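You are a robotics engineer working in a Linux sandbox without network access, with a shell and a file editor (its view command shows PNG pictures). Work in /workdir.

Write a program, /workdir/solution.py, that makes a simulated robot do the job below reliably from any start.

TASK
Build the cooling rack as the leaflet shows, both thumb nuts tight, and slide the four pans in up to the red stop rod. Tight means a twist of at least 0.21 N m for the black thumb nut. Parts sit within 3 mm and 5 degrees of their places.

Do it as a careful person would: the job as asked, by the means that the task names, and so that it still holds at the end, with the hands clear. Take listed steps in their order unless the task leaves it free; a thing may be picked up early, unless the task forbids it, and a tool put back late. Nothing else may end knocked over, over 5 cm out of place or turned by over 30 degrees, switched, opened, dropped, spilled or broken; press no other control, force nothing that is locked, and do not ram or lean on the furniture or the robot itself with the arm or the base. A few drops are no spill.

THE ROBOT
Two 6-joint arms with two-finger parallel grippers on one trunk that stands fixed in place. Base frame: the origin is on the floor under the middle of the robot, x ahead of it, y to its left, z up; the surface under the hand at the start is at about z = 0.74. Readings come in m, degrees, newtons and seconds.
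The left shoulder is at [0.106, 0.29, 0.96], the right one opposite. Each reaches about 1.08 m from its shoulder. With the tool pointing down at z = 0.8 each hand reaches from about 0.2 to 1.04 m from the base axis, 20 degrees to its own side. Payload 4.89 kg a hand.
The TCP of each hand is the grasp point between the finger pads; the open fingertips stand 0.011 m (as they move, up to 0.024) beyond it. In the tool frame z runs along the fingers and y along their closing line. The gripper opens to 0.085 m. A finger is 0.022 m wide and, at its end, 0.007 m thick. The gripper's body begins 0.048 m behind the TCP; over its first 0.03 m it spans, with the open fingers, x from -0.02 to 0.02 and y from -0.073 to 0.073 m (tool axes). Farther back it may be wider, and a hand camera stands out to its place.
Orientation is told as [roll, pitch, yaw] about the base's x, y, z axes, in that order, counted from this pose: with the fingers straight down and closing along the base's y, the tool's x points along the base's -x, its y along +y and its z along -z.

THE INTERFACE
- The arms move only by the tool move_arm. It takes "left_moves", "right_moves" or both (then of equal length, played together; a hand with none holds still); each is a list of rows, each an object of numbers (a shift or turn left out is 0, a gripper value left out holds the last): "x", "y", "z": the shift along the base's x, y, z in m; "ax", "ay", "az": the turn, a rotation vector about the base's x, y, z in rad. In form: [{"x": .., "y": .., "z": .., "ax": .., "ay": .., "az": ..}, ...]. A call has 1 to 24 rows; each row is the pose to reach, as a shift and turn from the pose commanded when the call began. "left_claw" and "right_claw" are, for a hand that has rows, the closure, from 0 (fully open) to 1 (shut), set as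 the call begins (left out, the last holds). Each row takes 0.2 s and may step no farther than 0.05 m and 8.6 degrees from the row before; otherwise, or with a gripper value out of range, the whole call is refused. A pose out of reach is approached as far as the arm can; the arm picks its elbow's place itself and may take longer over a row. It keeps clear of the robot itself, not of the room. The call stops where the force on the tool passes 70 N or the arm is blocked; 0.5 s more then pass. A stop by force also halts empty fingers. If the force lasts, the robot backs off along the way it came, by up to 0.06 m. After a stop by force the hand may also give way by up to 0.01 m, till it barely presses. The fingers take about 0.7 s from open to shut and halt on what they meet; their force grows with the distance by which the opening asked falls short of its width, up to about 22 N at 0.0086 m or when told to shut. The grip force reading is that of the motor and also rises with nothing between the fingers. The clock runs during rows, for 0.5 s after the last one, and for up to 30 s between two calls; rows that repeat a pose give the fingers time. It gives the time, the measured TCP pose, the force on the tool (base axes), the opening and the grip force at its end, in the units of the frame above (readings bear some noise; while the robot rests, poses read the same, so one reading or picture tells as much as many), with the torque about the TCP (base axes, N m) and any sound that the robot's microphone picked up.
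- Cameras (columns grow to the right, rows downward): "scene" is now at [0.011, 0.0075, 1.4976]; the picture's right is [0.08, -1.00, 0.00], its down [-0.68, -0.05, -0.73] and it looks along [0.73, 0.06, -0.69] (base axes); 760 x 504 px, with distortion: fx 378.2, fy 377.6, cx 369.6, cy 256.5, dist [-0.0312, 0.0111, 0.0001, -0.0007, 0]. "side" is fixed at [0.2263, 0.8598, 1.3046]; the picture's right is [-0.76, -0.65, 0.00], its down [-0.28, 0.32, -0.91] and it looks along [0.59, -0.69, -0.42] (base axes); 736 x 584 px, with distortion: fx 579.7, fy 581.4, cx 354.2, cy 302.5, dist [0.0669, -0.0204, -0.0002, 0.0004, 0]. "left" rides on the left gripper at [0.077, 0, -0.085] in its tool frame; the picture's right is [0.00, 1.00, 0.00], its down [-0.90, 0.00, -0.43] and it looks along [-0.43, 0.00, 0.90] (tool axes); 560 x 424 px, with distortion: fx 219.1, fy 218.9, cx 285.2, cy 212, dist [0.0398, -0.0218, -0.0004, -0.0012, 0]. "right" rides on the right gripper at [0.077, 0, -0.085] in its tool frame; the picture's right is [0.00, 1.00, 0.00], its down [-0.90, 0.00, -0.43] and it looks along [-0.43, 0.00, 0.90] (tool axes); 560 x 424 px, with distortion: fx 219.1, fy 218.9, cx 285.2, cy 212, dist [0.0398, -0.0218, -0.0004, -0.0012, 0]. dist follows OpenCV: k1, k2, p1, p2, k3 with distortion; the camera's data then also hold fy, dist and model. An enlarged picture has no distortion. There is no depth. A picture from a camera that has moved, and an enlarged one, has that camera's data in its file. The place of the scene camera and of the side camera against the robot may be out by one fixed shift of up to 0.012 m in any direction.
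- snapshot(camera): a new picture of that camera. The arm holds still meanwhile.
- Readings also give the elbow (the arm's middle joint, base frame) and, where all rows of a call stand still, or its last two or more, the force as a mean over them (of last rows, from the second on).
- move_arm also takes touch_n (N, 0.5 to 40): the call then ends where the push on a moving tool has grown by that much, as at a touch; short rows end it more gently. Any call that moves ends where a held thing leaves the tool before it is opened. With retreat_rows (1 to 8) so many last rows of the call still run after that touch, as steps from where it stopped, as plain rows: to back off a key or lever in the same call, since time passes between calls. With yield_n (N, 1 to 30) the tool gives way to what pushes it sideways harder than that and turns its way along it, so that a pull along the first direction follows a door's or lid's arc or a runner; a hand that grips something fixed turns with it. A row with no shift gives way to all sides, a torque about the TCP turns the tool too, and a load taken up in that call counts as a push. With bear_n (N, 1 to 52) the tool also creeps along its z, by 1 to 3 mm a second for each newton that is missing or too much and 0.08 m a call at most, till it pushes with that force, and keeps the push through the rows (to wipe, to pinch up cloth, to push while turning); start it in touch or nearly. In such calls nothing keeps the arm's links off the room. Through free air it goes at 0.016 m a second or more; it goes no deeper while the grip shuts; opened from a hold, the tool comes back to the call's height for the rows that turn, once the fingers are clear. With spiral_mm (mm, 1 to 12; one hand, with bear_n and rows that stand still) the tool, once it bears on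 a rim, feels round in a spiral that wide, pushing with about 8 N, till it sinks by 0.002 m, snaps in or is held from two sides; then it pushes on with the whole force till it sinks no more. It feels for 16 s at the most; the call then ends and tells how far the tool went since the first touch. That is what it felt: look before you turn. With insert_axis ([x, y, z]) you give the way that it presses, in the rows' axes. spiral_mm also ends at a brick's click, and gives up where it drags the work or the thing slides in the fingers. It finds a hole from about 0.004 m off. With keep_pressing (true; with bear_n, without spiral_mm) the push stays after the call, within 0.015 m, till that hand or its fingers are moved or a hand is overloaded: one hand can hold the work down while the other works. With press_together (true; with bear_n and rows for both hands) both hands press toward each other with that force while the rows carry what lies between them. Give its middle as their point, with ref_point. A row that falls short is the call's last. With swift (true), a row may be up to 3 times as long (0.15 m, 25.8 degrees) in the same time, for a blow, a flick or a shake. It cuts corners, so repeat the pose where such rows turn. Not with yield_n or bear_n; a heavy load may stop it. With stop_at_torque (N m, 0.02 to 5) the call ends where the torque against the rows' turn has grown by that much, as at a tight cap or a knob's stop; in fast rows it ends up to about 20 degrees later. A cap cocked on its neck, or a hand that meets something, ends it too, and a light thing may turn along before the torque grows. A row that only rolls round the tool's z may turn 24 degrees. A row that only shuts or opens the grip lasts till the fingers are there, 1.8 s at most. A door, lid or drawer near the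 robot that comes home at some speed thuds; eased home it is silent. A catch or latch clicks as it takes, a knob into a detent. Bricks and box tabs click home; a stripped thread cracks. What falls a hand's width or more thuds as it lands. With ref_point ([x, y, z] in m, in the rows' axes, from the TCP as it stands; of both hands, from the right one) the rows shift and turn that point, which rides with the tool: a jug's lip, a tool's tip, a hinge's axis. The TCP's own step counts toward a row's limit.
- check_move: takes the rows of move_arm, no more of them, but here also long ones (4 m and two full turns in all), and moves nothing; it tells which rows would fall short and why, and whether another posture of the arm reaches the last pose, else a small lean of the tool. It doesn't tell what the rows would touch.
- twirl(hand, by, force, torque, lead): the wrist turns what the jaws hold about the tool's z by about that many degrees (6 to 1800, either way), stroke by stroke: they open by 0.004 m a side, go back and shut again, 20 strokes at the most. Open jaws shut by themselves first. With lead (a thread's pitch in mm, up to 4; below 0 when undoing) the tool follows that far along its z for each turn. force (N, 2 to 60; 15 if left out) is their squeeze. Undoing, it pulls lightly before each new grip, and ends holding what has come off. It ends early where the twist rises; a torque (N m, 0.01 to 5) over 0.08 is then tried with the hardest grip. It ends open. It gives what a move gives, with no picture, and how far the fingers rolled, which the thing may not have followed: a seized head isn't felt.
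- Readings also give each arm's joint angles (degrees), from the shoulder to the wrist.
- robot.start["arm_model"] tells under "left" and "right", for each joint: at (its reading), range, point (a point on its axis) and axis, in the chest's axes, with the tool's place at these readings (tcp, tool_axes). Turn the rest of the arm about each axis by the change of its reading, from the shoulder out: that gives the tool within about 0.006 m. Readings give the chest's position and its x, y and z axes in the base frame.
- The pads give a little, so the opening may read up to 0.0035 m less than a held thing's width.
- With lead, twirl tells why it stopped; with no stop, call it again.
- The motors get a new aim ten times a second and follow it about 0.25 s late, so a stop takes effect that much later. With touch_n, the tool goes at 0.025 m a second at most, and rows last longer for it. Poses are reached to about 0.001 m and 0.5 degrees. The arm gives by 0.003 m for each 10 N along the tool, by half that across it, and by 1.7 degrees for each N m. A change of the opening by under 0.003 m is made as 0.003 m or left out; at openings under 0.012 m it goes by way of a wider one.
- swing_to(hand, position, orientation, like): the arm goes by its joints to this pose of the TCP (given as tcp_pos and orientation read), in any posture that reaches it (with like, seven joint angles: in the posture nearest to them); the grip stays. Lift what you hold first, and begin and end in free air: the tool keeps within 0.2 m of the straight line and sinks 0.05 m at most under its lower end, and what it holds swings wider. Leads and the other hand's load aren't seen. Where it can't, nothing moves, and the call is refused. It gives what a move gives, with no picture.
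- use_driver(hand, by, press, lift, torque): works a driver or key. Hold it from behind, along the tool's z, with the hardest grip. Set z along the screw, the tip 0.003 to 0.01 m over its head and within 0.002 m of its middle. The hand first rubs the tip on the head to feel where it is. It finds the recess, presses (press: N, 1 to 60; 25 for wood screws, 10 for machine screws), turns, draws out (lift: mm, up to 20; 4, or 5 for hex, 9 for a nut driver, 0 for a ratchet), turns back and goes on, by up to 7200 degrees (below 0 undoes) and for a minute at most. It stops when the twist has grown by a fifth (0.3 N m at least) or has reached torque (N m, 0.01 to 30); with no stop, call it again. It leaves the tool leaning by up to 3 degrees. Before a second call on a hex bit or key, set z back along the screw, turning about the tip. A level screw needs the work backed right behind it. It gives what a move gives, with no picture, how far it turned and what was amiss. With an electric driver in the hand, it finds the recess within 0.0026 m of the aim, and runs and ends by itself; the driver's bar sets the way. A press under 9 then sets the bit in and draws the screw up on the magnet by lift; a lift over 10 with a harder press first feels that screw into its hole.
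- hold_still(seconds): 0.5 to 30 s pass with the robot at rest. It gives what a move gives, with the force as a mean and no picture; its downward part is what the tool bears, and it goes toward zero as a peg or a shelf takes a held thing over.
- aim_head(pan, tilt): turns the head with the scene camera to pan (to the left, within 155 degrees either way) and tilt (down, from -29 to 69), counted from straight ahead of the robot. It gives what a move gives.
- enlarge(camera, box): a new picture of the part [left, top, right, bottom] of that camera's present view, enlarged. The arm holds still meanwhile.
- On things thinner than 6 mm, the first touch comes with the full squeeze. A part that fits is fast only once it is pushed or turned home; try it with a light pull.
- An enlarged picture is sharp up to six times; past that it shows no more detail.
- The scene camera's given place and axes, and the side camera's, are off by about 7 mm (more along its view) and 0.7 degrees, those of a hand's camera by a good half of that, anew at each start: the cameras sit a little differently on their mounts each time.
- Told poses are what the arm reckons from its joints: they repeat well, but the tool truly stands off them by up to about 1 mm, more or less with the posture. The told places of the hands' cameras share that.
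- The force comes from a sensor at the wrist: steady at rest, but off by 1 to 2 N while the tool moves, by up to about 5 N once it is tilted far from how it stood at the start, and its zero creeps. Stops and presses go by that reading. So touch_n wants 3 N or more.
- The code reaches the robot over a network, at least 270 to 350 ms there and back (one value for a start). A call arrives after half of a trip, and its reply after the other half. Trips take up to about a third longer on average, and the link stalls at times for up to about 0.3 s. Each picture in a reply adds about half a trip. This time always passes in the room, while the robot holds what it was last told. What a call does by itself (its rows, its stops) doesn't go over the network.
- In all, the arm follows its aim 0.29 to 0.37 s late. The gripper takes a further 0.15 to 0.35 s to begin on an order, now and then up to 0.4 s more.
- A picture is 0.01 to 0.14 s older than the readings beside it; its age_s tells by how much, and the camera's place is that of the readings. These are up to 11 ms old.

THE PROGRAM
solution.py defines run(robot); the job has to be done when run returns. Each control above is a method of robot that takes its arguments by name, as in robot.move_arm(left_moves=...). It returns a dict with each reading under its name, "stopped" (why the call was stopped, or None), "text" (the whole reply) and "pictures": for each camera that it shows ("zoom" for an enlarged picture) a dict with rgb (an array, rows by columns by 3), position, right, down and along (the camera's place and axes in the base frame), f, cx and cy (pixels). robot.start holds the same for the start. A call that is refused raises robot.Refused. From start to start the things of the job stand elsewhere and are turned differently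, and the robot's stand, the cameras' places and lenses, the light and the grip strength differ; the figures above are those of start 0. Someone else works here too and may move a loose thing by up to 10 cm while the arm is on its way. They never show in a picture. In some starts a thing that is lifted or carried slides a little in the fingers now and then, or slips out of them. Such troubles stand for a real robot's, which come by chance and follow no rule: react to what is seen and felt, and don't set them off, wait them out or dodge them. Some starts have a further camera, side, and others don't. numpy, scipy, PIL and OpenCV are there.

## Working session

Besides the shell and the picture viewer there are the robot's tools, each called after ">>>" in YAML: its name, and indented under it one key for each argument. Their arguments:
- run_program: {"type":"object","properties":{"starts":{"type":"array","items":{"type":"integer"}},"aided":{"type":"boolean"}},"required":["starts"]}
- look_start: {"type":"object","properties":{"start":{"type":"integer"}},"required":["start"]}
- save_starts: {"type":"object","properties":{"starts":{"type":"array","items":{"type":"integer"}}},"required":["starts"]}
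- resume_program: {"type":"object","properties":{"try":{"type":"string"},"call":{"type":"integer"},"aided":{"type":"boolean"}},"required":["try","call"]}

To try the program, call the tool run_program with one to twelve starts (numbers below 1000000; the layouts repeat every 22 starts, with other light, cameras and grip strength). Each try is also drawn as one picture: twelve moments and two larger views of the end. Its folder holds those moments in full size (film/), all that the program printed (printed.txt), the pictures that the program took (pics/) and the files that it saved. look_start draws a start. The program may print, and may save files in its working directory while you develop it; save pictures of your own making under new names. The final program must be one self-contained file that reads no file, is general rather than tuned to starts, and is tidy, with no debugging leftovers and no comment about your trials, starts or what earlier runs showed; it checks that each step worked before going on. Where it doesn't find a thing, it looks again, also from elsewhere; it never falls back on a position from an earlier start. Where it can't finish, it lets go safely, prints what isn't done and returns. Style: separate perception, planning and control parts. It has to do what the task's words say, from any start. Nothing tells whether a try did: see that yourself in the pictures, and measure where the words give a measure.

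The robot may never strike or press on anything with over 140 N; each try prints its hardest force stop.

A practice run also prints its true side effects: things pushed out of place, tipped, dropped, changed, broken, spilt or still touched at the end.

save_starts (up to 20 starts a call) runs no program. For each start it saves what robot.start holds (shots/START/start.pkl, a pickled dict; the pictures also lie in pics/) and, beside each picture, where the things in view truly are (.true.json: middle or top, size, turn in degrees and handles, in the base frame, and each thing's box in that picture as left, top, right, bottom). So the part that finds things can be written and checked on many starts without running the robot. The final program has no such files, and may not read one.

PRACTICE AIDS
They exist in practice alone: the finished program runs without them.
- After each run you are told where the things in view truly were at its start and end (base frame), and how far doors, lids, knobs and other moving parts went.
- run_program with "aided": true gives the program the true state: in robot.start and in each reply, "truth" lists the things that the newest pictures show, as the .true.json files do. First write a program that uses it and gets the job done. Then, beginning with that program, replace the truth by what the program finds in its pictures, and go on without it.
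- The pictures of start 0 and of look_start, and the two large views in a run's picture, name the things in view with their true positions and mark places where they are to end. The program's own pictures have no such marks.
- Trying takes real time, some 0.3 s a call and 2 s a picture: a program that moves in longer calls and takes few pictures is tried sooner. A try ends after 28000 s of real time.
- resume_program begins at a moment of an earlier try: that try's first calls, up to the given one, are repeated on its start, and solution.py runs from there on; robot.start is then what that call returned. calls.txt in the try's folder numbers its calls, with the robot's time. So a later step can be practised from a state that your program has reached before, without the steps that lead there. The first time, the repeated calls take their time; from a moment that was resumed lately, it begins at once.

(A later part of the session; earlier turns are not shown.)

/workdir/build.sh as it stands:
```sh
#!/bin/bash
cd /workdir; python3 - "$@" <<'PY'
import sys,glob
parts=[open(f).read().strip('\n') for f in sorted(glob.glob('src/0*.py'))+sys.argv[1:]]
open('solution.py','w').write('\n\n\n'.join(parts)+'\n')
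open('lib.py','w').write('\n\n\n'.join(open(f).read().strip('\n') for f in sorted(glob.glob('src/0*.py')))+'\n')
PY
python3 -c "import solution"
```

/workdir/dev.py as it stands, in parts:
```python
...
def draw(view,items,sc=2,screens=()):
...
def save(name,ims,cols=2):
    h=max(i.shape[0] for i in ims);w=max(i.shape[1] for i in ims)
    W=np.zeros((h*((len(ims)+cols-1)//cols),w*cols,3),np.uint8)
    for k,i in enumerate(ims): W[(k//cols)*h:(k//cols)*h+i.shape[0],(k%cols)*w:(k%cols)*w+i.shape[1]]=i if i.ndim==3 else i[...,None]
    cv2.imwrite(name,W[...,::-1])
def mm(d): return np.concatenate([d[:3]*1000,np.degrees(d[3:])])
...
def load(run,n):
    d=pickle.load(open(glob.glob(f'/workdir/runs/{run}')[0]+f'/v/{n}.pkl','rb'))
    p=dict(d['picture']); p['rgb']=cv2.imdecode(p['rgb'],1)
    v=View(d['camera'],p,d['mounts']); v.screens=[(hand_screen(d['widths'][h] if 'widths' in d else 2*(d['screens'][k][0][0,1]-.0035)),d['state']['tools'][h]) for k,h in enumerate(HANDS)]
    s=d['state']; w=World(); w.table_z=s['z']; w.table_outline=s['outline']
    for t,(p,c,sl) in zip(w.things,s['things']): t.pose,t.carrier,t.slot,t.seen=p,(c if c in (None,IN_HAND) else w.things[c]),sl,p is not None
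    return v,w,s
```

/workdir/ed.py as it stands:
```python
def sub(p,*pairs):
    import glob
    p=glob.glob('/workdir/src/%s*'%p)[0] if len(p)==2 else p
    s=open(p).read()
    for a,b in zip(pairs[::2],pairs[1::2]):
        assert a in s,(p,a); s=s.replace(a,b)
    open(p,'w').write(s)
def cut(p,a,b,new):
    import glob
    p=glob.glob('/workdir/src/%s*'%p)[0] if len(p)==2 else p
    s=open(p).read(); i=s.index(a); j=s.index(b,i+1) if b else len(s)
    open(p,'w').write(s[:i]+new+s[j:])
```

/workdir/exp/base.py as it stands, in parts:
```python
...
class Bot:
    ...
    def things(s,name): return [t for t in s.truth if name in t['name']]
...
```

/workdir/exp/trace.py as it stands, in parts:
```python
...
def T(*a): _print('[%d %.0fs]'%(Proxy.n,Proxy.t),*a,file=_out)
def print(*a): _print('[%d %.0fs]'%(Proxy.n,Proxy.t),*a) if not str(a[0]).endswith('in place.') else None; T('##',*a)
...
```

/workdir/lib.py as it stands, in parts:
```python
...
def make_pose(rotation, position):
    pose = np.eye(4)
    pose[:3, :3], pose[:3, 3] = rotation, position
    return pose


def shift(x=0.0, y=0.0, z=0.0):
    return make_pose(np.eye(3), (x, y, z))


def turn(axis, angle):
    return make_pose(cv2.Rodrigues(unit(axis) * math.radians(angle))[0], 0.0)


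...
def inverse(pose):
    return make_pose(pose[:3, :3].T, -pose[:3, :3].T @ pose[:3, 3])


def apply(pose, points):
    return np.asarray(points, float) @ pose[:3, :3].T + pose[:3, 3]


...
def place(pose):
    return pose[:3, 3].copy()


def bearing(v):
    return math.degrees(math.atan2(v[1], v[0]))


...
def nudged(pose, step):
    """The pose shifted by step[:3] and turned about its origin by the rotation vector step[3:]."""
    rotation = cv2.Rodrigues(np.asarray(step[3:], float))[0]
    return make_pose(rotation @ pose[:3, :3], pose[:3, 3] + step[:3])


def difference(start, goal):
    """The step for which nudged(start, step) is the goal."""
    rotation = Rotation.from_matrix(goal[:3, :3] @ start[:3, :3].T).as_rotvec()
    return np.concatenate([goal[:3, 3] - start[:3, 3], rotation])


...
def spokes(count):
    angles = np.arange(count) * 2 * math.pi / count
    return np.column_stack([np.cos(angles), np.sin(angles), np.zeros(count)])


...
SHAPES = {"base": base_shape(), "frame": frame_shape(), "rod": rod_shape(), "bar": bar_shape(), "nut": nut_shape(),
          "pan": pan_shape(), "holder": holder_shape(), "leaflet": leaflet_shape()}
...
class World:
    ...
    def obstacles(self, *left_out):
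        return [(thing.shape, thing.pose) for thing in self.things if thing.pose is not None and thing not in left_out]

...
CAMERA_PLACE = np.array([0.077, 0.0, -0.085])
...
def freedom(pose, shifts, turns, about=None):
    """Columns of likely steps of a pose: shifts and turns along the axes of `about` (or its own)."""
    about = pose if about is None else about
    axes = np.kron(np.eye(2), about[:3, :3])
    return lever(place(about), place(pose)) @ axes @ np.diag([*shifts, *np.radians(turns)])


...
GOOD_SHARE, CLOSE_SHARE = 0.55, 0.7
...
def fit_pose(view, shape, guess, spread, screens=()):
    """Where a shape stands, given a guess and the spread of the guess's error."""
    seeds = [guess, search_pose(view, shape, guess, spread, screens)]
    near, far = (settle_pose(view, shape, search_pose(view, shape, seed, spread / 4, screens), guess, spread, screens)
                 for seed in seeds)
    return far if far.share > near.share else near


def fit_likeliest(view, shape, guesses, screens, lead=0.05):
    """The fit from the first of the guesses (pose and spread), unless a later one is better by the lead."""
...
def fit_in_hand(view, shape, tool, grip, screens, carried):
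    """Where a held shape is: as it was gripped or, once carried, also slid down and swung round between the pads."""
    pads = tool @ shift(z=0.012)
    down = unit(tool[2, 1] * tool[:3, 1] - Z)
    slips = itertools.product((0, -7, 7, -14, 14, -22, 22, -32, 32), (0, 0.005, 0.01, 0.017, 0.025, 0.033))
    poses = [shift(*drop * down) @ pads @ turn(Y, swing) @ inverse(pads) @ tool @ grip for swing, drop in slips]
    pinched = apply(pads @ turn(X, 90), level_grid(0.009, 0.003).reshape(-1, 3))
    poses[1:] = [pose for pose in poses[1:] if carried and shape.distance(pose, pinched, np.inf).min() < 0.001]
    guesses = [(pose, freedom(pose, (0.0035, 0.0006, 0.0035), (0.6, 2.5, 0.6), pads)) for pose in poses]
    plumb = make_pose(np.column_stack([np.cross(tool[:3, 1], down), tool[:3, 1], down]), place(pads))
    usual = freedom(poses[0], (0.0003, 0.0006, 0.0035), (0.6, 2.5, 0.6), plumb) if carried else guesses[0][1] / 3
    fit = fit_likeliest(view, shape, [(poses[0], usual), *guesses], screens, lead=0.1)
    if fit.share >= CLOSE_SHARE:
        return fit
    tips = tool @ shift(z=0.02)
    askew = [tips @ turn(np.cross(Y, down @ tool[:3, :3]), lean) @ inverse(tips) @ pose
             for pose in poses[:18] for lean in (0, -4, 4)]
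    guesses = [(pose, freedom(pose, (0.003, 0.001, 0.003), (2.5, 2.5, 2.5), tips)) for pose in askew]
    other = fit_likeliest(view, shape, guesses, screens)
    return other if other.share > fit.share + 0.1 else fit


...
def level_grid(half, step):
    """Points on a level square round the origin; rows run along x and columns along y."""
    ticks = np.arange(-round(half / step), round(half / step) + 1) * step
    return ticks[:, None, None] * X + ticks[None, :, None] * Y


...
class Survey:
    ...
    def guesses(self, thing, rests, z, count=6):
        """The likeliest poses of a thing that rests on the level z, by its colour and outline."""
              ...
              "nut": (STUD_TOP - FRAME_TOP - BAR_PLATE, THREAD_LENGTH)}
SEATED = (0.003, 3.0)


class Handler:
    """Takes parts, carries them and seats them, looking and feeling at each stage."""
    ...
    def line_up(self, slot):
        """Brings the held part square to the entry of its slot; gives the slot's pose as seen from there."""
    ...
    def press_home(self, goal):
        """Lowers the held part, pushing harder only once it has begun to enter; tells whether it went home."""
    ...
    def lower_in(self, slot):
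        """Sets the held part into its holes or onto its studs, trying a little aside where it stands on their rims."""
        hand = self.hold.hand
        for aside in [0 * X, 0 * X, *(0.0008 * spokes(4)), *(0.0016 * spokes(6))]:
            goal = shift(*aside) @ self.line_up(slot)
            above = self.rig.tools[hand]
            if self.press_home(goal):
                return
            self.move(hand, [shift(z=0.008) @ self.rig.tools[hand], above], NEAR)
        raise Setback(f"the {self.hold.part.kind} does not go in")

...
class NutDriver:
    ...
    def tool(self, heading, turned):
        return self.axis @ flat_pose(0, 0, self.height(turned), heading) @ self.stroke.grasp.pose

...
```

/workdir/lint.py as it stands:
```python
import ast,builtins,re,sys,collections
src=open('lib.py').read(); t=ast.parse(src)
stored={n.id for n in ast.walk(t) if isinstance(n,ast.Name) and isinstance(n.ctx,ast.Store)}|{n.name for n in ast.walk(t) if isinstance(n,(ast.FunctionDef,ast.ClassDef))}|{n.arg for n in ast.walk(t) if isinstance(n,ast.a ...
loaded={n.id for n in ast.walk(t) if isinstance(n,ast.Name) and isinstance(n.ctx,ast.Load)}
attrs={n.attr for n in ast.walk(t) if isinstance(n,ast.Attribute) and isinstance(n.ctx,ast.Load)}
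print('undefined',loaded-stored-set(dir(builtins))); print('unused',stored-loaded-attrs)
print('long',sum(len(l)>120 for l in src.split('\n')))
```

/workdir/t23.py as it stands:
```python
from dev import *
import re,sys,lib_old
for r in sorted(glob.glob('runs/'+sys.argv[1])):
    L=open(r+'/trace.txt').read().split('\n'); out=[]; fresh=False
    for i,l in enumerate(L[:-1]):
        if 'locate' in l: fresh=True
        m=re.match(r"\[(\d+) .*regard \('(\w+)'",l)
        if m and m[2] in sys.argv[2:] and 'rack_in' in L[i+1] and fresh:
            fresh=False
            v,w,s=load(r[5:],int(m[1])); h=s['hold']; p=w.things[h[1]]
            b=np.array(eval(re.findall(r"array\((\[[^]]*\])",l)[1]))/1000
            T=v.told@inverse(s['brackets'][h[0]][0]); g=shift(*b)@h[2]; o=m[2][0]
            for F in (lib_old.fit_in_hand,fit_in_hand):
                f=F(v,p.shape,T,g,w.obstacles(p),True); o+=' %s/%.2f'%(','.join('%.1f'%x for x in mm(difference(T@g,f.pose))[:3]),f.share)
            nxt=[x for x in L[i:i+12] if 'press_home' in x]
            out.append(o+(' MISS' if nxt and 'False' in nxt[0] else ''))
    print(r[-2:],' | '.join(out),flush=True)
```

```bash
cd /workdir && cat > t24.py <<'E'
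from dev import *
import re,sys
from numpy import array
AS=[0*X,0*X,*(0.8*spokes(4)),*(1.6*spokes(6))]
for r in sorted(sum((glob.glob('runs/'+g) for g in sys.argv[2:]),[])):
    L=open(r+'/trace.txt').read().split('===== '+sys.argv[1])[-1].split('=====')[0].split('\n')
    reg=[i for i,l in enumerate(L) if ' regard (' in l]
    seat=[i for i in reg if 'rack_in' in L[i+1]]
    tries=sum("'touch_n': 4" in l for l in L[seat[0]:])
    N=lambda i:int(L[i][1:].split()[0])
    v,w,s=load(r[5:],N(seat[0])); h=s['hold']; T=s['tools'][h[0]]
    d=array(eval(re.findall(r"array\((\[[^]]*\])",L[seat[0]])[0])); D=nudged(np.eye(4),np.r_[d[:3]/1000,np.radians(d[3:])])
    drift=mm(difference(T@h[2],T@D@h[2]))[:3]
    rk=array([float(x) for x in re.search(r"\[([^]]*)\]",L[seat[-1]+1].split('rack_in')[1])[1].split()])
    b=place(w.base.pose)[:2]*1000; be=b-(np.round((b-(20,0))/50)*50+(20,0))
    print(r[-2:],h[0][0],'head %4.0f'%bearing(T[:3,2]),'drift %5.1f %5.1f %5.1f'%tuple(drift),'rack %5.1f %5.1f'%tuple(rk[:2]),'base %5.1f %5.1f'%tuple(be),'aim %5.1f %5.1f'%tuple(rk[:2]+be-drift[:2]),'tries',tries,AS[tries-1][:2] if tries>1 else '')
E
python t24.py 'stop rod' '020*' '022*'; echo; python t24.py 'right side' '020*' '022*'
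```

```text
30 l head   -0 drift   0.6   0.1  -0.7 rack  -1.1  -0.5 base   0.1   0.1 aim  -1.5  -0.5 tries 1 
31 r head    0 drift   0.7  -0.3  -0.8 rack  -1.3  -0.5 base   0.4  -0.1 aim  -1.6  -0.3 tries 1 
32 l head   -0 drift  -0.2   0.3  -0.0 rack  -1.5   0.3 base   0.1   0.4 aim  -1.2   0.4 tries 1 
33 l head    1 drift   0.1   0.3  -0.4 rack   1.1  -0.3 base  -2.4   0.2 aim  -1.4  -0.4 tries 2 [0. 0.]
34 r head    0 drift   0.4   0.4  -0.7 rack  -0.9   0.5 base  -0.1   0.0 aim  -1.3   0.1 tries 1 
35 l head   -0 drift   0.7  -0.3  -0.7 rack  -1.4  -0.6 base   0.2   0.1 aim  -1.9  -0.2 tries 1 
36 l head   -0 drift   0.8   1.6  -0.8 rack  -0.7   0.7 base   0.2   0.6 aim  -1.4  -0.3 tries 1 
37 l head   -0 drift   0.3  -0.3  -0.3 rack  -0.5  -0.3 base  -0.5   0.2 aim  -1.3   0.2 tries 1 
38 r head    0 drift  -0.2  -0.3  -0.1 rack  -1.3  -0.4 base   0.5  -0.2 aim  -0.7  -0.3 tries 1 
39 r head    0 drift   0.1  -0.5  -0.5 rack  -0.8  -1.1 base   0.4   0.2 aim  -0.5  -0.4 tries 1 
40 l head   -0 drift   0.2  -0.3  -0.5 rack  -1.1  -0.7 base   0.1  -0.0 aim  -1.2  -0.4 tries 1 
41 l head    0 drift   0.5   0.0  -0.8 rack  -1.0  -0.3 base  -0.2  -0.4 aim  -1.7  -0.7 tries 1 
42 l head    0 drift   1.5   0.2 -30.8 rack  -0.2  -0.2 base  -0.3  -0.0 aim  -2.1  -0.5 tries 1 
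43 l head    0 drift   1.1  -0.3  -1.2 rack  -1.1  -0.5 base   0.3   0.3 aim  -1.8   0.1 tries 3 [0.8 0. ]
44 l head   -1 drift   0.9  -0.1  -1.4 rack  -0.9   0.1 base   0.4  -0.2 aim  -1.4   0.0 tries 1 
45 r head    0 drift   0.0   0.2  -0.1 rack  -1.0   0.3 base   0.3  -0.2 aim  -0.8  -0.1 tries 2 [0. 0.]
46 l head   -0 drift   1.1   0.3  -1.3 rack  -1.6   0.2 base   0.6   0.5 aim  -2.0   0.4 tries 1 
47 l head    0 drift   0.8  -0.1  -0.9 rack  -0.4  -0.4 base  -0.1  -0.1 aim  -1.3  -0.4 tries 3 [0.8 0. ]
48 l head   -0 drift  -2.0  -0.3 -19.1 rack  -1.4   0.3 base  -0.1  -0.1 aim   0.5   0.5 tries 1 
49 l head   -1 drift   0.4  -1.4  -0.3 rack  -0.7   0.3 base  -0.4  -0.5 aim  -1.6   1.1 tries 1 
50 l head    0 drift   0.4   0.2  -0.3 rack  -1.0   0.7 base  -0.2   0.4 aim  -1.5   0.9 tries 1 
51 l head    0 drift   1.4  -0.3  -1.6 rack  -1.2   0.4 base   0.4  -0.6 aim  -2.2   0.1 tries 7 [1.6 0. ]
52 l head    0 drift  -0.4  -0.1   0.2 rack  -0.5  -1.6 base   0.4   1.0 aim   0.3  -0.5 tries 1 
53 l head  -15 drift   0.7  -0.1  -0.7 rack  -1.3   1.1 base   0.6  -0.2 aim  -1.4   1.0 tries 1 

30 r head   -0 drift  -0.2  -0.2  -0.3 rack   0.5   0.5 base   0.1   0.1 aim   0.8   0.8 tries 2 [0. 0.]
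31 r head    1 drift  -0.7  -0.2  -0.2 rack  -1.3  -0.4 base   0.4  -0.1 aim  -0.2  -0.4 tries 1 
32 r head    0 drift  -0.2  -0.2  -0.7 rack   0.3  -0.4 base   0.1   0.4 aim   0.6   0.2 tries 1 
33 r head    0 drift  -0.4  -0.3  -0.6 rack   0.8  -0.8 base  -2.4   0.2 aim  -1.3  -0.3 tries 2 [0. 0.]
34 r head   -0 drift  -0.0  -0.2  -0.1 rack  -0.1   0.2 base  -0.1   0.0 aim  -0.1   0.4 tries 1 
35 r head   -0 drift -14.4  -1.0  -4.6 rack   0.2   0.2 base   0.2   0.1 aim  14.8   1.2 tries 1 
36 r head   -1 drift  -0.5  -0.2  -0.4 rack  -0.0   0.1 base   0.2   0.6 aim   0.7   0.8 tries 1 
37 r head   -0 drift  -0.3  -0.0  -1.2 rack  -0.4  -0.2 base  -0.5   0.2 aim  -0.6  -0.0 tries 1 
38 r head   -0 drift  -0.4  -1.0  -0.1 rack  -0.6  -0.4 base   0.5  -0.2 aim   0.3   0.3 tries 1 
39 r head    0 drift  -0.5  -0.4  -0.1 rack  -0.7  -0.5 base   0.4   0.2 aim   0.2   0.0 tries 1 
40 r head   -0 drift  -0.1  -0.2  -0.3 rack  -0.2   0.4 base   0.1  -0.0 aim  -0.0   0.6 tries 1 
41 r head   -0 drift  -0.4  -0.4  -0.6 rack   0.2   0.0 base  -0.2  -0.4 aim   0.4  -0.1 tries 1 
42 r head    1 drift  -0.6  -0.3   0.1 rack  -1.0  -0.5 base  -0.3  -0.0 aim  -0.7  -0.2 tries 1 
43 r head    0 drift  -0.0  -0.4   0.2 rack  -0.5  -0.0 base   0.3   0.3 aim  -0.1   0.7 tries 1 
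44 r head   -0 drift  -0.1  -0.3  -0.8 rack  -0.2   0.4 base   0.4  -0.2 aim   0.3   0.5 tries 1 
45 r head    0 drift  -0.4  -0.2   0.2 rack  -0.3   0.2 base   0.3  -0.2 aim   0.3   0.2 tries 1 
46 r head   -0 drift  -0.6   0.0  -0.2 rack   1.2   0.3 base   0.6   0.5 aim   2.4   0.8 tries 1 
47 r head   -0 drift  -0.6  -0.2   0.1 rack  -0.1   0.6 base  -0.1  -0.1 aim   0.4   0.7 tries 2 [0. 0.]
48 r head   -0 drift  -0.3  -0.6  -0.7 rack  -0.5  -0.4 base  -0.1  -0.1 aim  -0.3   0.1 tries 1 
49 r head    0 drift  -0.2  -0.3  -1.0 rack   0.4  -0.3 base  -0.4  -0.5 aim   0.2  -0.6 tries 1 
50 r head   -0 drift  -0.3  -0.9  -0.1 rack  -0.6  -1.3 base  -0.2   0.4 aim  -0.5  -0.0 tries 1 
51 r head   -0 drift  -0.7  -0.4  -0.7 rack  -0.5  -0.4 base   0.4  -0.6 aim   0.6  -0.6 tries 1 
52 r head    0 drift  -0.5  -0.1   0.2 rack  -0.4   0.6 base   0.4   1.0 aim   0.5   1.7 tries 3 [0.8 0. ]
53 r head    0 drift  -0.6  -0.2   0.0 rack  -0.1  -0.2 base   0.6  -0.2 aim   1.0  -0.2 tries 1 
```

```bash
cd /workdir && cat > t25.py <<'E'
from dev import *
import re,sys
R=[]
for r in sorted(sum((glob.glob('runs/'+g) for g in sys.argv[1:]),[])):
    L=open(r+'/trace.txt').read().split('===== stop rod')[-1].split('=====')[0].split('\n')
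    seat=[i for i,l in enumerate(L) if ' regard (' in l and 'rack_in' in L[i+1]]
    v,w,s=load(r[5:],int(L[seat[0]][1:].split()[0])); h=s['hold']; p=w.things[h[1]]
    T=v.told@inverse(s['brackets'][h[0]][0]); b=np.array(eval(re.findall(r"array\((\[[^]]*\])",L[seat[0]])[1]))/1000; g=T@shift(*b)@h[2]
    t=fit_pose(v,p.shape,g,freedom(g,[0.0003]*3,[0.1]*3,T),w.obstacles(p))
    b=place(w.base.pose)[:2]*1000; be=b-(np.round((b-(20,0))/50)*50+(20,0))
    f=fit_pose(v,w.base.shape,w.base.pose,freedom(w.base.pose,(0.0008, 0.0008, 0.0004), (0.12, 0.12, 0.2)),w.obstacles(w.base))
    R.append([*mm(difference(w.base.pose,f.pose))[:2]+be,f.share,f.count,*mm(difference(g,t.pose))[:3],t.share])
print(np.array(R).round(2))
save('pics/a.png',[draw(v,[(w.base.shape,f.pose),(p.shape,t.pose)],2,w.obstacles(w.base,p))],1)
E
python t25.py '020*' '022*'
```

```text
[[-0.91 -0.57  1.   77.    0.   -0.05 -0.03  0.94]
 [-0.19 -0.15  1.   60.   -0.01 -0.14 -0.05  0.97]
 [-1.2   0.56  1.   78.   -0.07  0.27 -0.04  0.97]
 [-1.59 -0.07  0.99 78.   -0.05  0.17 -0.04  0.94]
 [-0.65  0.26  1.   78.   -0.1   0.24 -0.08  0.94]
 [-0.72 -0.62  1.   78.   -0.03 -0.19 -0.04  0.97]
 [-0.43  1.07  1.   78.   -0.01  0.95 -0.03  0.91]
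 [-0.41  0.12  1.   75.   -0.05 -0.28 -0.05  0.97]
 [-0.28 -0.63  1.   77.   -0.08 -0.24 -0.04  0.91]
 [ 0.14  0.09  0.98 65.   -0.09 -0.33 -0.08  0.96]
 [-0.61 -0.63  1.   78.   -0.09 -0.3  -0.06  0.94]
 [-0.7  -0.51  1.   77.   -0.07  0.09 -0.08  0.93]
 [-0.85 -0.2   0.94 79.   -0.04  0.14 -0.03  0.62]
 [-0.43 -0.19  1.   78.    0.02 -0.23 -0.03  0.94]
 [-0.24 -0.22  1.   78.   -0.01 -0.28 -0.07  0.93]
 [-0.24  0.19  1.   78.   -0.13  0.19 -0.08  0.96]
 [-0.91  0.77  1.   78.   -0.05  0.1  -0.08  0.93]
 [-0.5  -0.71  1.   76.   -0.01 -0.16 -0.04  0.98]
 [-0.15 -0.15  0.92 64.    0.03 -0.23  0.04  0.66]
 [-0.7  -0.35  1.   78.   -0.   -1.    0.    0.94]
 [-0.54  1.04  1.   78.   -0.    0.24 -0.01  0.94]
 [ 0.02 -0.45  1.   78.    0.04 -0.21 -0.03  0.93]
 [ 0.3  -0.24  0.95 78.   -0.07 -0.05 -0.02  0.96]
 [ 0.12  0.02  1.   45.    0.09  0.15  0.01  0.97]]
```

View /workdir/pics/a.png

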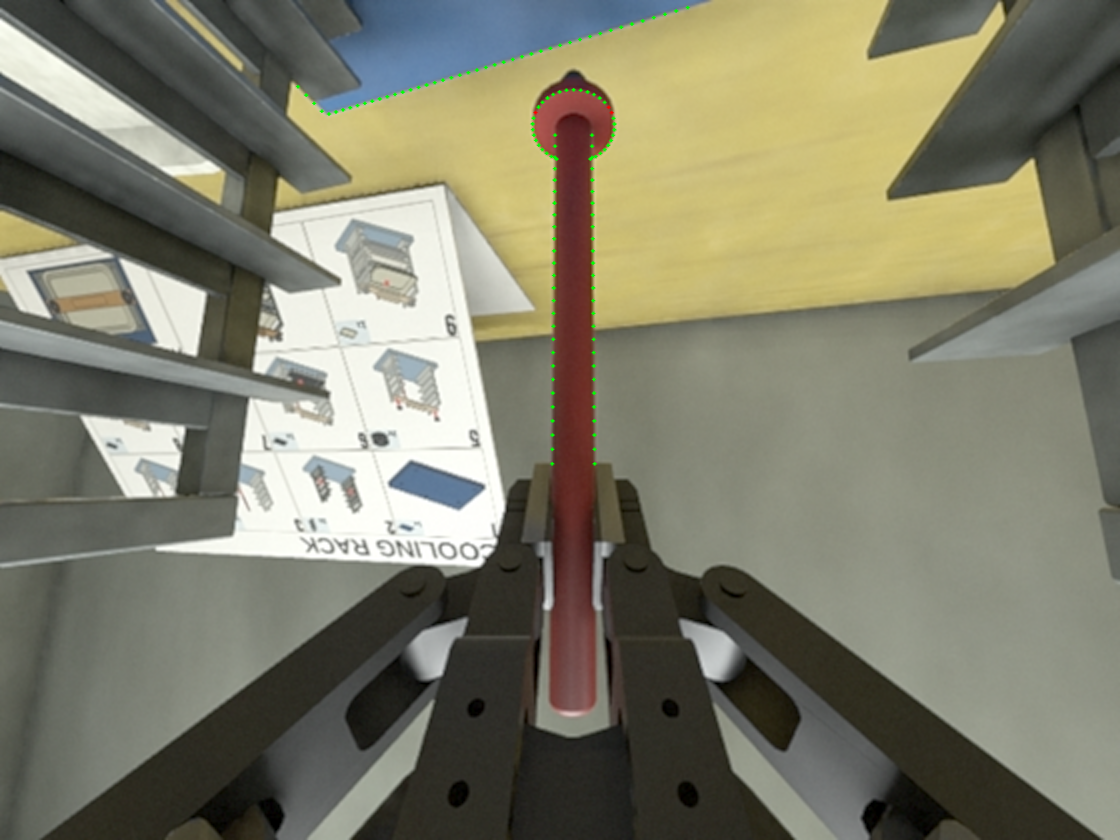

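```bash
cd /workdir && python - <<'E'
from ed import *
cut('03','    plumb = make_pose','    if fit.share >= CLOSE_SHARE:','''    slight = freedom(poses[0], (0.0003, 0.0006, 0.0003), (0.5, 0.15, 0.5), pads) * (1 if carried else 3)
    fit = fit_likeliest(view, shape, [(poses[0], slight), *guesses], screens, lead=0.1)
''')
E
./build.sh exp/trace.py
python t23.py '022*' rod frame nut | sed -E 's/0\././g'; python t23.py '022*' pan bar | sed -E 's/0\././g'
```

```text
42 f -.6,-.4,.1/.85 -.3,-.4,-.1/.84 | f -.3,-.5,-.3/.87 -.1,-.5,-.1/.87 | r 1.2,.3,-3.5/.94 1.2,.3,-3.5/.94 | n .4,.1,-.3/.97 .1,.0,-.1/.97 | n .7,.4,-.4/.97 .2,.1,-.1/.97
43 f -.1,-.3,.2/.88 -.1,-.3,-.0/.88 | f -.1,-.6,-.6/.82 .1,-.6,-.1/.82 | r .9,-.3,-1.1/.97 .0,-.3,-.0/.93 MISS | n .2,.0,-.1/.96 .1,-.0,-.0/.96 | n .4,.2,-.3/.95 .1,.1,-.1/.94
44 f .0,-.3,-.4/.87 -.1,-.3,-.2/.85 | f -.1,-.5,-1.0/.81 -.0,-.3,-.2/.80 | r 1.0,-.2,-1.4/.93 -.0,-.3,-.1/.93 | n .2,.1,-.2/.99 .1,.0,-.1/.97 | n .3,.2,-.1/.97 .1,.0,.0/.97
45 f -.3,-.2,.3/.87 -.2,-.2,.0/.86 | f -5.0,-.9,-2.7/.85 -5.0,-.9,-2.7/.85 | r -.1,.2,-.2/.94 -.2,.2,-.1/.96 MISS | n -.1,.2,-.1/1.00 -.1,.1,-.0/.99 | n .4,.1,-.3/.99 .1,.0,-.1/.99
46 f -.4,.1,-.2/.88 -.2,.1,-.0/.88 | f .1,-.9,-.8/.85 .0,-.8,-.1/.84 | r 1.0,.2,-1.3/.94 -.1,.2,-.1/.94 | n .3,.0,-.2/.99 .1,.0,-.1/.99 | n -.2,-.2,.0/1.00 -.1,-.1,-.1/1.00
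47 f -.6,-.1,.1/.89 -.4,-.1,-.1/.89 MISS | f -14.0,-.1,-5.7/.88 -14.0,-.1,-5.7/.88 | r .8,-.2,-.9/.98 -.0,-.2,-.0/.98 MISS | n .2,.0,-.2/1.00 .1,-.0,-.1/1.00 | n .5,.3,-.3/1.00 .1,.1,-.1/1.00
48 f -.3,-.7,-.7/.84 -.2,-.8,-.2/.85 | f -.2,-.3,-.5/.90 -.0,-.3,-.1/.89 | r -2.0,-.2,-19.1/.99 -2.0,-.2,-19.1/.99 | n .3,-.1,-.2/.97 .1,-.0,-.1/.97 | n -1.8,-1.1,1.5/.93 -1.8,-1.1,1.5/.93
49 f -.3,-.2,-1.1/.85 -.2,-.2,-.1/.85 | f .3,-.7,-.6/.88 .2,-.6,-.0/.87 | r .3,-1.4,-.4/.94 -.0,-1.4,-.0/.96 | n .4,.1,-.3/.99 .1,-.0,-.1/.99 | n .4,.1,-.2/.95 .1,-.0,-.1/.95
50 f -.2,-.9,-.2/.90 -.2,-.9,-.1/.90 | f -.3,-.4,-.6/.86 .0,-.3,-.0/.84 | r .2,.2,-.3/.94 -.0,.2,-.0/.94 | n .1,.0,-.1/.95 .0,-.0,-.1/.95 | n .2,.1,-.1/1.00 .0,.0,-.0/1.00
51 f -.6,-.5,-.7/.84 -.4,-.5,-.2/.86 | f .1,-.5,-.7/.74 .0,-.5,-.0/.72 | r 1.4,-.3,-1.5/.93 .1,-.2,-.0/.93 MISS | n .6,.1,-.4/1.00 .2,.0,-.1/1.00 | n .1,-.0,-.2/.99 -.0,-.1,-.1/.99
52 f -.5,-.1,.1/.86 -.3,-.0,-.1/.88 MISS | f -.2,-.5,-.8/.85 -.0,-.4,-.1/.86 | r -.3,-.1,.2/.96 -.1,-.1,-.0/.96 | n .2,.1,-.3/.99 .1,.0,-.1/.99 | n .3,.2,-.2/.96 .1,.1,-.0/.96
53 f -.7,-.1,.0/.87 -.2,-.1,-.0/.86 | f .2,-.6,-.5/.84 .0,-.5,-.1/.84 | r .8,-.0,-.6/.97 .1,.2,.0/.97 | n .4,-.0,-.3/1.00 .1,-.0,-.1/1.00 | n .2,.1,-.1/.96 .1,.0,-.0/.96
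42 b -.2,.4,-.5/.93 -.1,.3,-.0/.99 | p -.0,.1,.1/.95 -.0,.1,.1/.95 | p -.6,.1,.7/.99 -.2,.0,.2/.99 | p .2,.0,-.0/.98 .0,.0,.2/.98 | p -.5,.2,.8/.99 -.1,.1,.3/.99
43 b -.2,.0,.2/1.00 -.2,.1,.3/1.00 | p .0,.0,.0/.98 -.0,.1,.1/.98 | p -.2,.0,.4/1.00 -.1,-.0,.2/.99 | p .1,.0,-.2/.97 -.1,.0,.0/.97 | p -.3,.1,.6/1.00 -.1,.1,.3/1.00
44 b .1,.2,-.3/.90 .1,.2,-.0/.94 | p -.3,-.1,.2/.97 -.2,-.1,.2/.97 | p -.3,-.0,.4/1.00 -.1,-.1,.2/1.00 | p -.3,-.1,.2/.95 -.2,-.1,.1/.95 | p -.5,-.1,.4/.99 -.2,-.1,.2/.99
45 b -.2,-.4,.1/.95 -.2,-.3,.1/.94 | p -.2,-.2,.0/.96 -.1,-.2,.0/.96 | p 1.3,-.0,-4.3/.97 -.6,.1,-2.0/.98 | p -.1,-.0,.1/.96 -.1,-.0,.1/.96 | p -.4,-.1,.5/1.00 -.1,-.1,.2/1.00
46 b .3,-.2,-.3/.93 .3,-.1,.1/.93 | p -.2,-.1,.1/.98 -.2,-.1,.1/.98 | p .1,-.1,.2/1.00 .1,-.1,.2/1.00 | p -.0,-.1,.1/.97 -.1,-.1,.2/.97 | p -.2,-.1,.1/1.00 -.1,-.1,.1/1.00
47 b .0,-.4,.0/.96 .1,-.1,.3/.96 | p .1,-.1,-.3/.98 -.1,-.1,-.1/.98 | p -.1,.0,.6/1.00 .0,.0,.4/1.00 | p 1.4,-.1,-4.2/.97 -.5,-.3,-1.9/.98 | p -.1,-.1,.6/.99 .1,-.1,.3/.99
48 b .3,-.2,-.3/.93 .3,-.1,.0/.92 | p .2,.0,-.3/.97 -.0,-.0,-.1/.97 | p -.2,.1,.2/.99 -.1,.1,.1/.99 | p .4,-.1,-.3/.94 .1,-.1,-.0/.95 | p 1.3,.2,-4.2/.96 -.5,-.0,-2.0/.98
49 b .3,-.3,-.5/.96 .2,-.1,-.0/.95 | p .3,.0,-.1/.96 .1,-.0,.1/.96 | p -.2,.0,.4/.94 -.1,.0,.2/.94 | p .2,-.1,-.2/.97 -.0,-.1,.1/.97 | p -.4,-.1,.6/.99 -.1,-.1,.3/.97
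50 b .1,-.2,-.3/.96 .1,-.1,-.1/.95 | p -.1,.0,-.0/.98 -.1,.0,-.0/.97 | p -.0,.0,.3/1.00 .1,.0,.2/1.00 | p -.0,.0,-.1/.95 -.1,.1,-.0/.95 | p -.0,-.1,.1/.98 -.0,-.1,.1/.98
51 b .3,-.4,-.5/.97 .3,-.1,.1/.97 | p -.2,-.1,.1/.96 -.2,-.1,.2/.96 | p -.5,-.2,.5/.99 -.3,-.1,.2/.99 | p .0,.0,.0/.97 -.1,-.0,.2/.97 | p -.2,.1,.5/.99 .0,.0,.3/.99
52 b -.0,.0,.2/.97 -.0,.1,.2/.96 | p .2,.1,-.2/.97 -.0,.1,.1/.97 | p -.2,.1,.4/1.00 .0,.0,.2/1.00 | p .1,.0,-.0/.95 -.0,.0,.1/.94 | p .1,-.0,.2/.99 .1,-.0,.2/.99
53 b .2,-.3,-.2/.93 .1,-.2,.0/.93 | p .5,-.0,-.1/.99 .2,.0,.1/.98 | p .1,-.0,.1/.98 .1,-.0,.2/.98 | p .5,-.1,-.4/.97 .2,-.1,-.0/.97 | p .1,-.0,.1/.98 .1,-.0,.1/.98
```

```bash
cd /workdir && python - <<'E'
from ed import *
cut('03','    slight = freedom','    if fit.share >= CLOSE_SHARE:','''    plumb = make_pose(np.column_stack([np.cross(tool[:3, 1], down), tool[:3, 1], down]), place(pads))
    usual = freedom(poses[0], (0.0003, 0.0006, 0.0035), (0.6, 0.15, 0.6), plumb) if carried else guesses[0][1] / 3
    fit = fit_likeliest(view, shape, [(poses[0], usual), *guesses], screens, lead=0.1)
''')
E
./build.sh exp/trace.py
sed -i "s/for F in (lib_old.fit_in_hand,fit_in_hand):/P=[]\n            for F in (lib_old.fit_in_hand,fit_in_hand):/; s/True); o+=/True); P.append(f.pose); o+=/; s/            out.append(o+/            if gap(*P)[0]>0.0009: out.append(o+/; s/    print(r\[-2:\]/    if out: print(r[-2:]/" t23.py
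(python t23.py '020*' rod frame nut pan bar > o1.txt &  python t23.py '022*' rod frame nut pan bar > o2.txt; wait); cat o1.txt o2.txt
```

```text
30 f 1.4,-0.6,0.3/0.88 0.3,-0.5,-0.1/0.85 | b 0.2,-0.4,-0.5/0.93 0.2,-0.2,0.5/0.93
32 b 0.0,-0.5,-0.6/0.99 0.0,-0.2,0.8/0.91
35 n 2.0,2.6,0.0/0.89 -0.2,1.2,1.3/0.91
36 r 0.7,1.5,-0.9/0.93 0.1,1.5,-0.1/0.92
37 b -0.2,-0.3,-2.1/0.95 0.2,0.0,0.0/0.88
38 f -5.2,-1.0,-2.7/0.88 0.0,-0.8,-1.0/0.82
43 r 0.9,-0.3,-1.1/0.97 0.1,-0.3,-0.2/0.94 MISS
44 r 1.0,-0.2,-1.4/0.93 0.1,-0.2,-0.3/0.94
46 r 1.0,0.2,-1.3/0.94 0.1,0.2,-0.3/0.96
47 r 0.8,-0.2,-0.9/0.98 0.1,-0.2,-0.2/0.97 MISS
51 r 1.4,-0.3,-1.5/0.93 0.1,-0.2,-0.1/0.92 MISS
53 r 0.8,-0.0,-0.6/0.97 0.1,0.2,0.0/0.97
```

```bash
cd /workdir && python - <<'E'
from ed import *
cut('03','    usual = freedom','    fit = fit_likeliest(view, shape, [(poses[0], usual)','''    sway = 0.15 if shape is SHAPES["rod"] else 2.5  # The rod hangs straight under the pads, so nothing turns it.
    usual = freedom(poses[0], (0.0003, 0.0006, 0.0035), (0.6, sway, 0.6), plumb) if carried else guesses[0][1] / 3
''')
E
./build.sh exp/trace.py
(python t23.py '020*' rod frame nut pan bar > o1.txt &  python t23.py '022*' rod frame nut pan bar > o2.txt; wait; python t23.py '017*' frame nut pan bar > o3.txt); cat o1.txt o2.txt o3.txt; python lint.py
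```

```text
Still running in the background as job /tmp/bash_jobs.1000/ce26e7af0b0e (pid 9420).
```

```bash
cd /workdir && for i in $(seq 110); do [ -f /tmp/bash_jobs.1000/ce26e7af0b0e/rc ] && break; sleep 5; done; cat o1.txt o2.txt o3.txt; cat /tmp/bash_jobs.1000/ce26e7af0b0e/stderr | tail -5
```

```text
35 f -14.4,-1.0,-4.6/0.80 -14.3,-0.8,-5.6/0.79 | n 2.0,2.6,0.0/0.89 0.5,1.5,1.2/0.92
36 r 0.7,1.5,-0.9/0.93 0.1,1.5,-0.1/0.92
38 f -5.2,-1.0,-2.7/0.88 -5.7,-0.9,-1.6/0.85 | n -1.1,-0.4,1.8/0.99 1.4,0.1,0.3/1.00
43 r 0.9,-0.3,-1.1/0.97 0.1,-0.3,-0.2/0.94 MISS
44 r 1.0,-0.2,-1.4/0.93 0.1,-0.2,-0.3/0.94
46 r 1.0,0.2,-1.3/0.94 0.1,0.2,-0.3/0.96
47 r 0.8,-0.2,-0.9/0.98 0.1,-0.2,-0.2/0.97 MISS
48 n -1.8,-1.1,1.5/0.93 0.6,0.3,-0.4/0.92
51 r 1.4,-0.3,-1.5/0.93 0.1,-0.2,-0.1/0.92 MISS
53 r 0.8,-0.0,-0.6/0.97 0.1,0.2,0.0/0.97
```

```bash
cd /workdir && python - <<'E'
from ed import *
sub('07','''        for aside in [0 * X, 0 * X, *(0.0008 * spokes(4)), *(0.0016 * spokes(6))]:
            goal = shift(*aside) @ self.line_up(slot)
            above = self.rig.tools[hand]
            if self.press_home(goal):
''','''        for aside in [0 * X, *ASIDES]:
            goal = self.line_up(slot)
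            above = self.rig.tools[hand]
            line_of_sight = turn(Z, bearing(place(goal) - apply(above, CAMERA_PLACE)))
            if self.press_home(shift(*apply(line_of_sight, aside)) @ goal):
''','''SEATED = (0.003, 3.0)
''','''SEATED = (0.003, 3.0)
# Offsets at which to feel for a hole. They reach farthest along the line of sight (x), where a picture tells least.
ASIDES = sorted(level_grid(0.003, 0.001).reshape(-1, 3), key=lambda step: math.hypot(step[0], 1.5 * step[1]))[:19]
''')
E
./build.sh exp/trace.py; python lint.py; python -c "
from dev import *
print((np.array(ASIDES)*1000)[:,:2].T)"; rm -rf keep/src023; cp -r src keep/src023
```

```text
undefined set()
unused {'__init__', '_'}
long 0
[[ 0. -1.  1.  0.  0. -1. -1.  1.  1. -2.  2. -2. -2.  2.  2. -3.  0.  0.  3.]
 [ 0.  0.  0. -1.  1. -1.  1. -1.  1.  0.  0. -1.  1. -1.  1.  0. -2.  2.  0.]]
```

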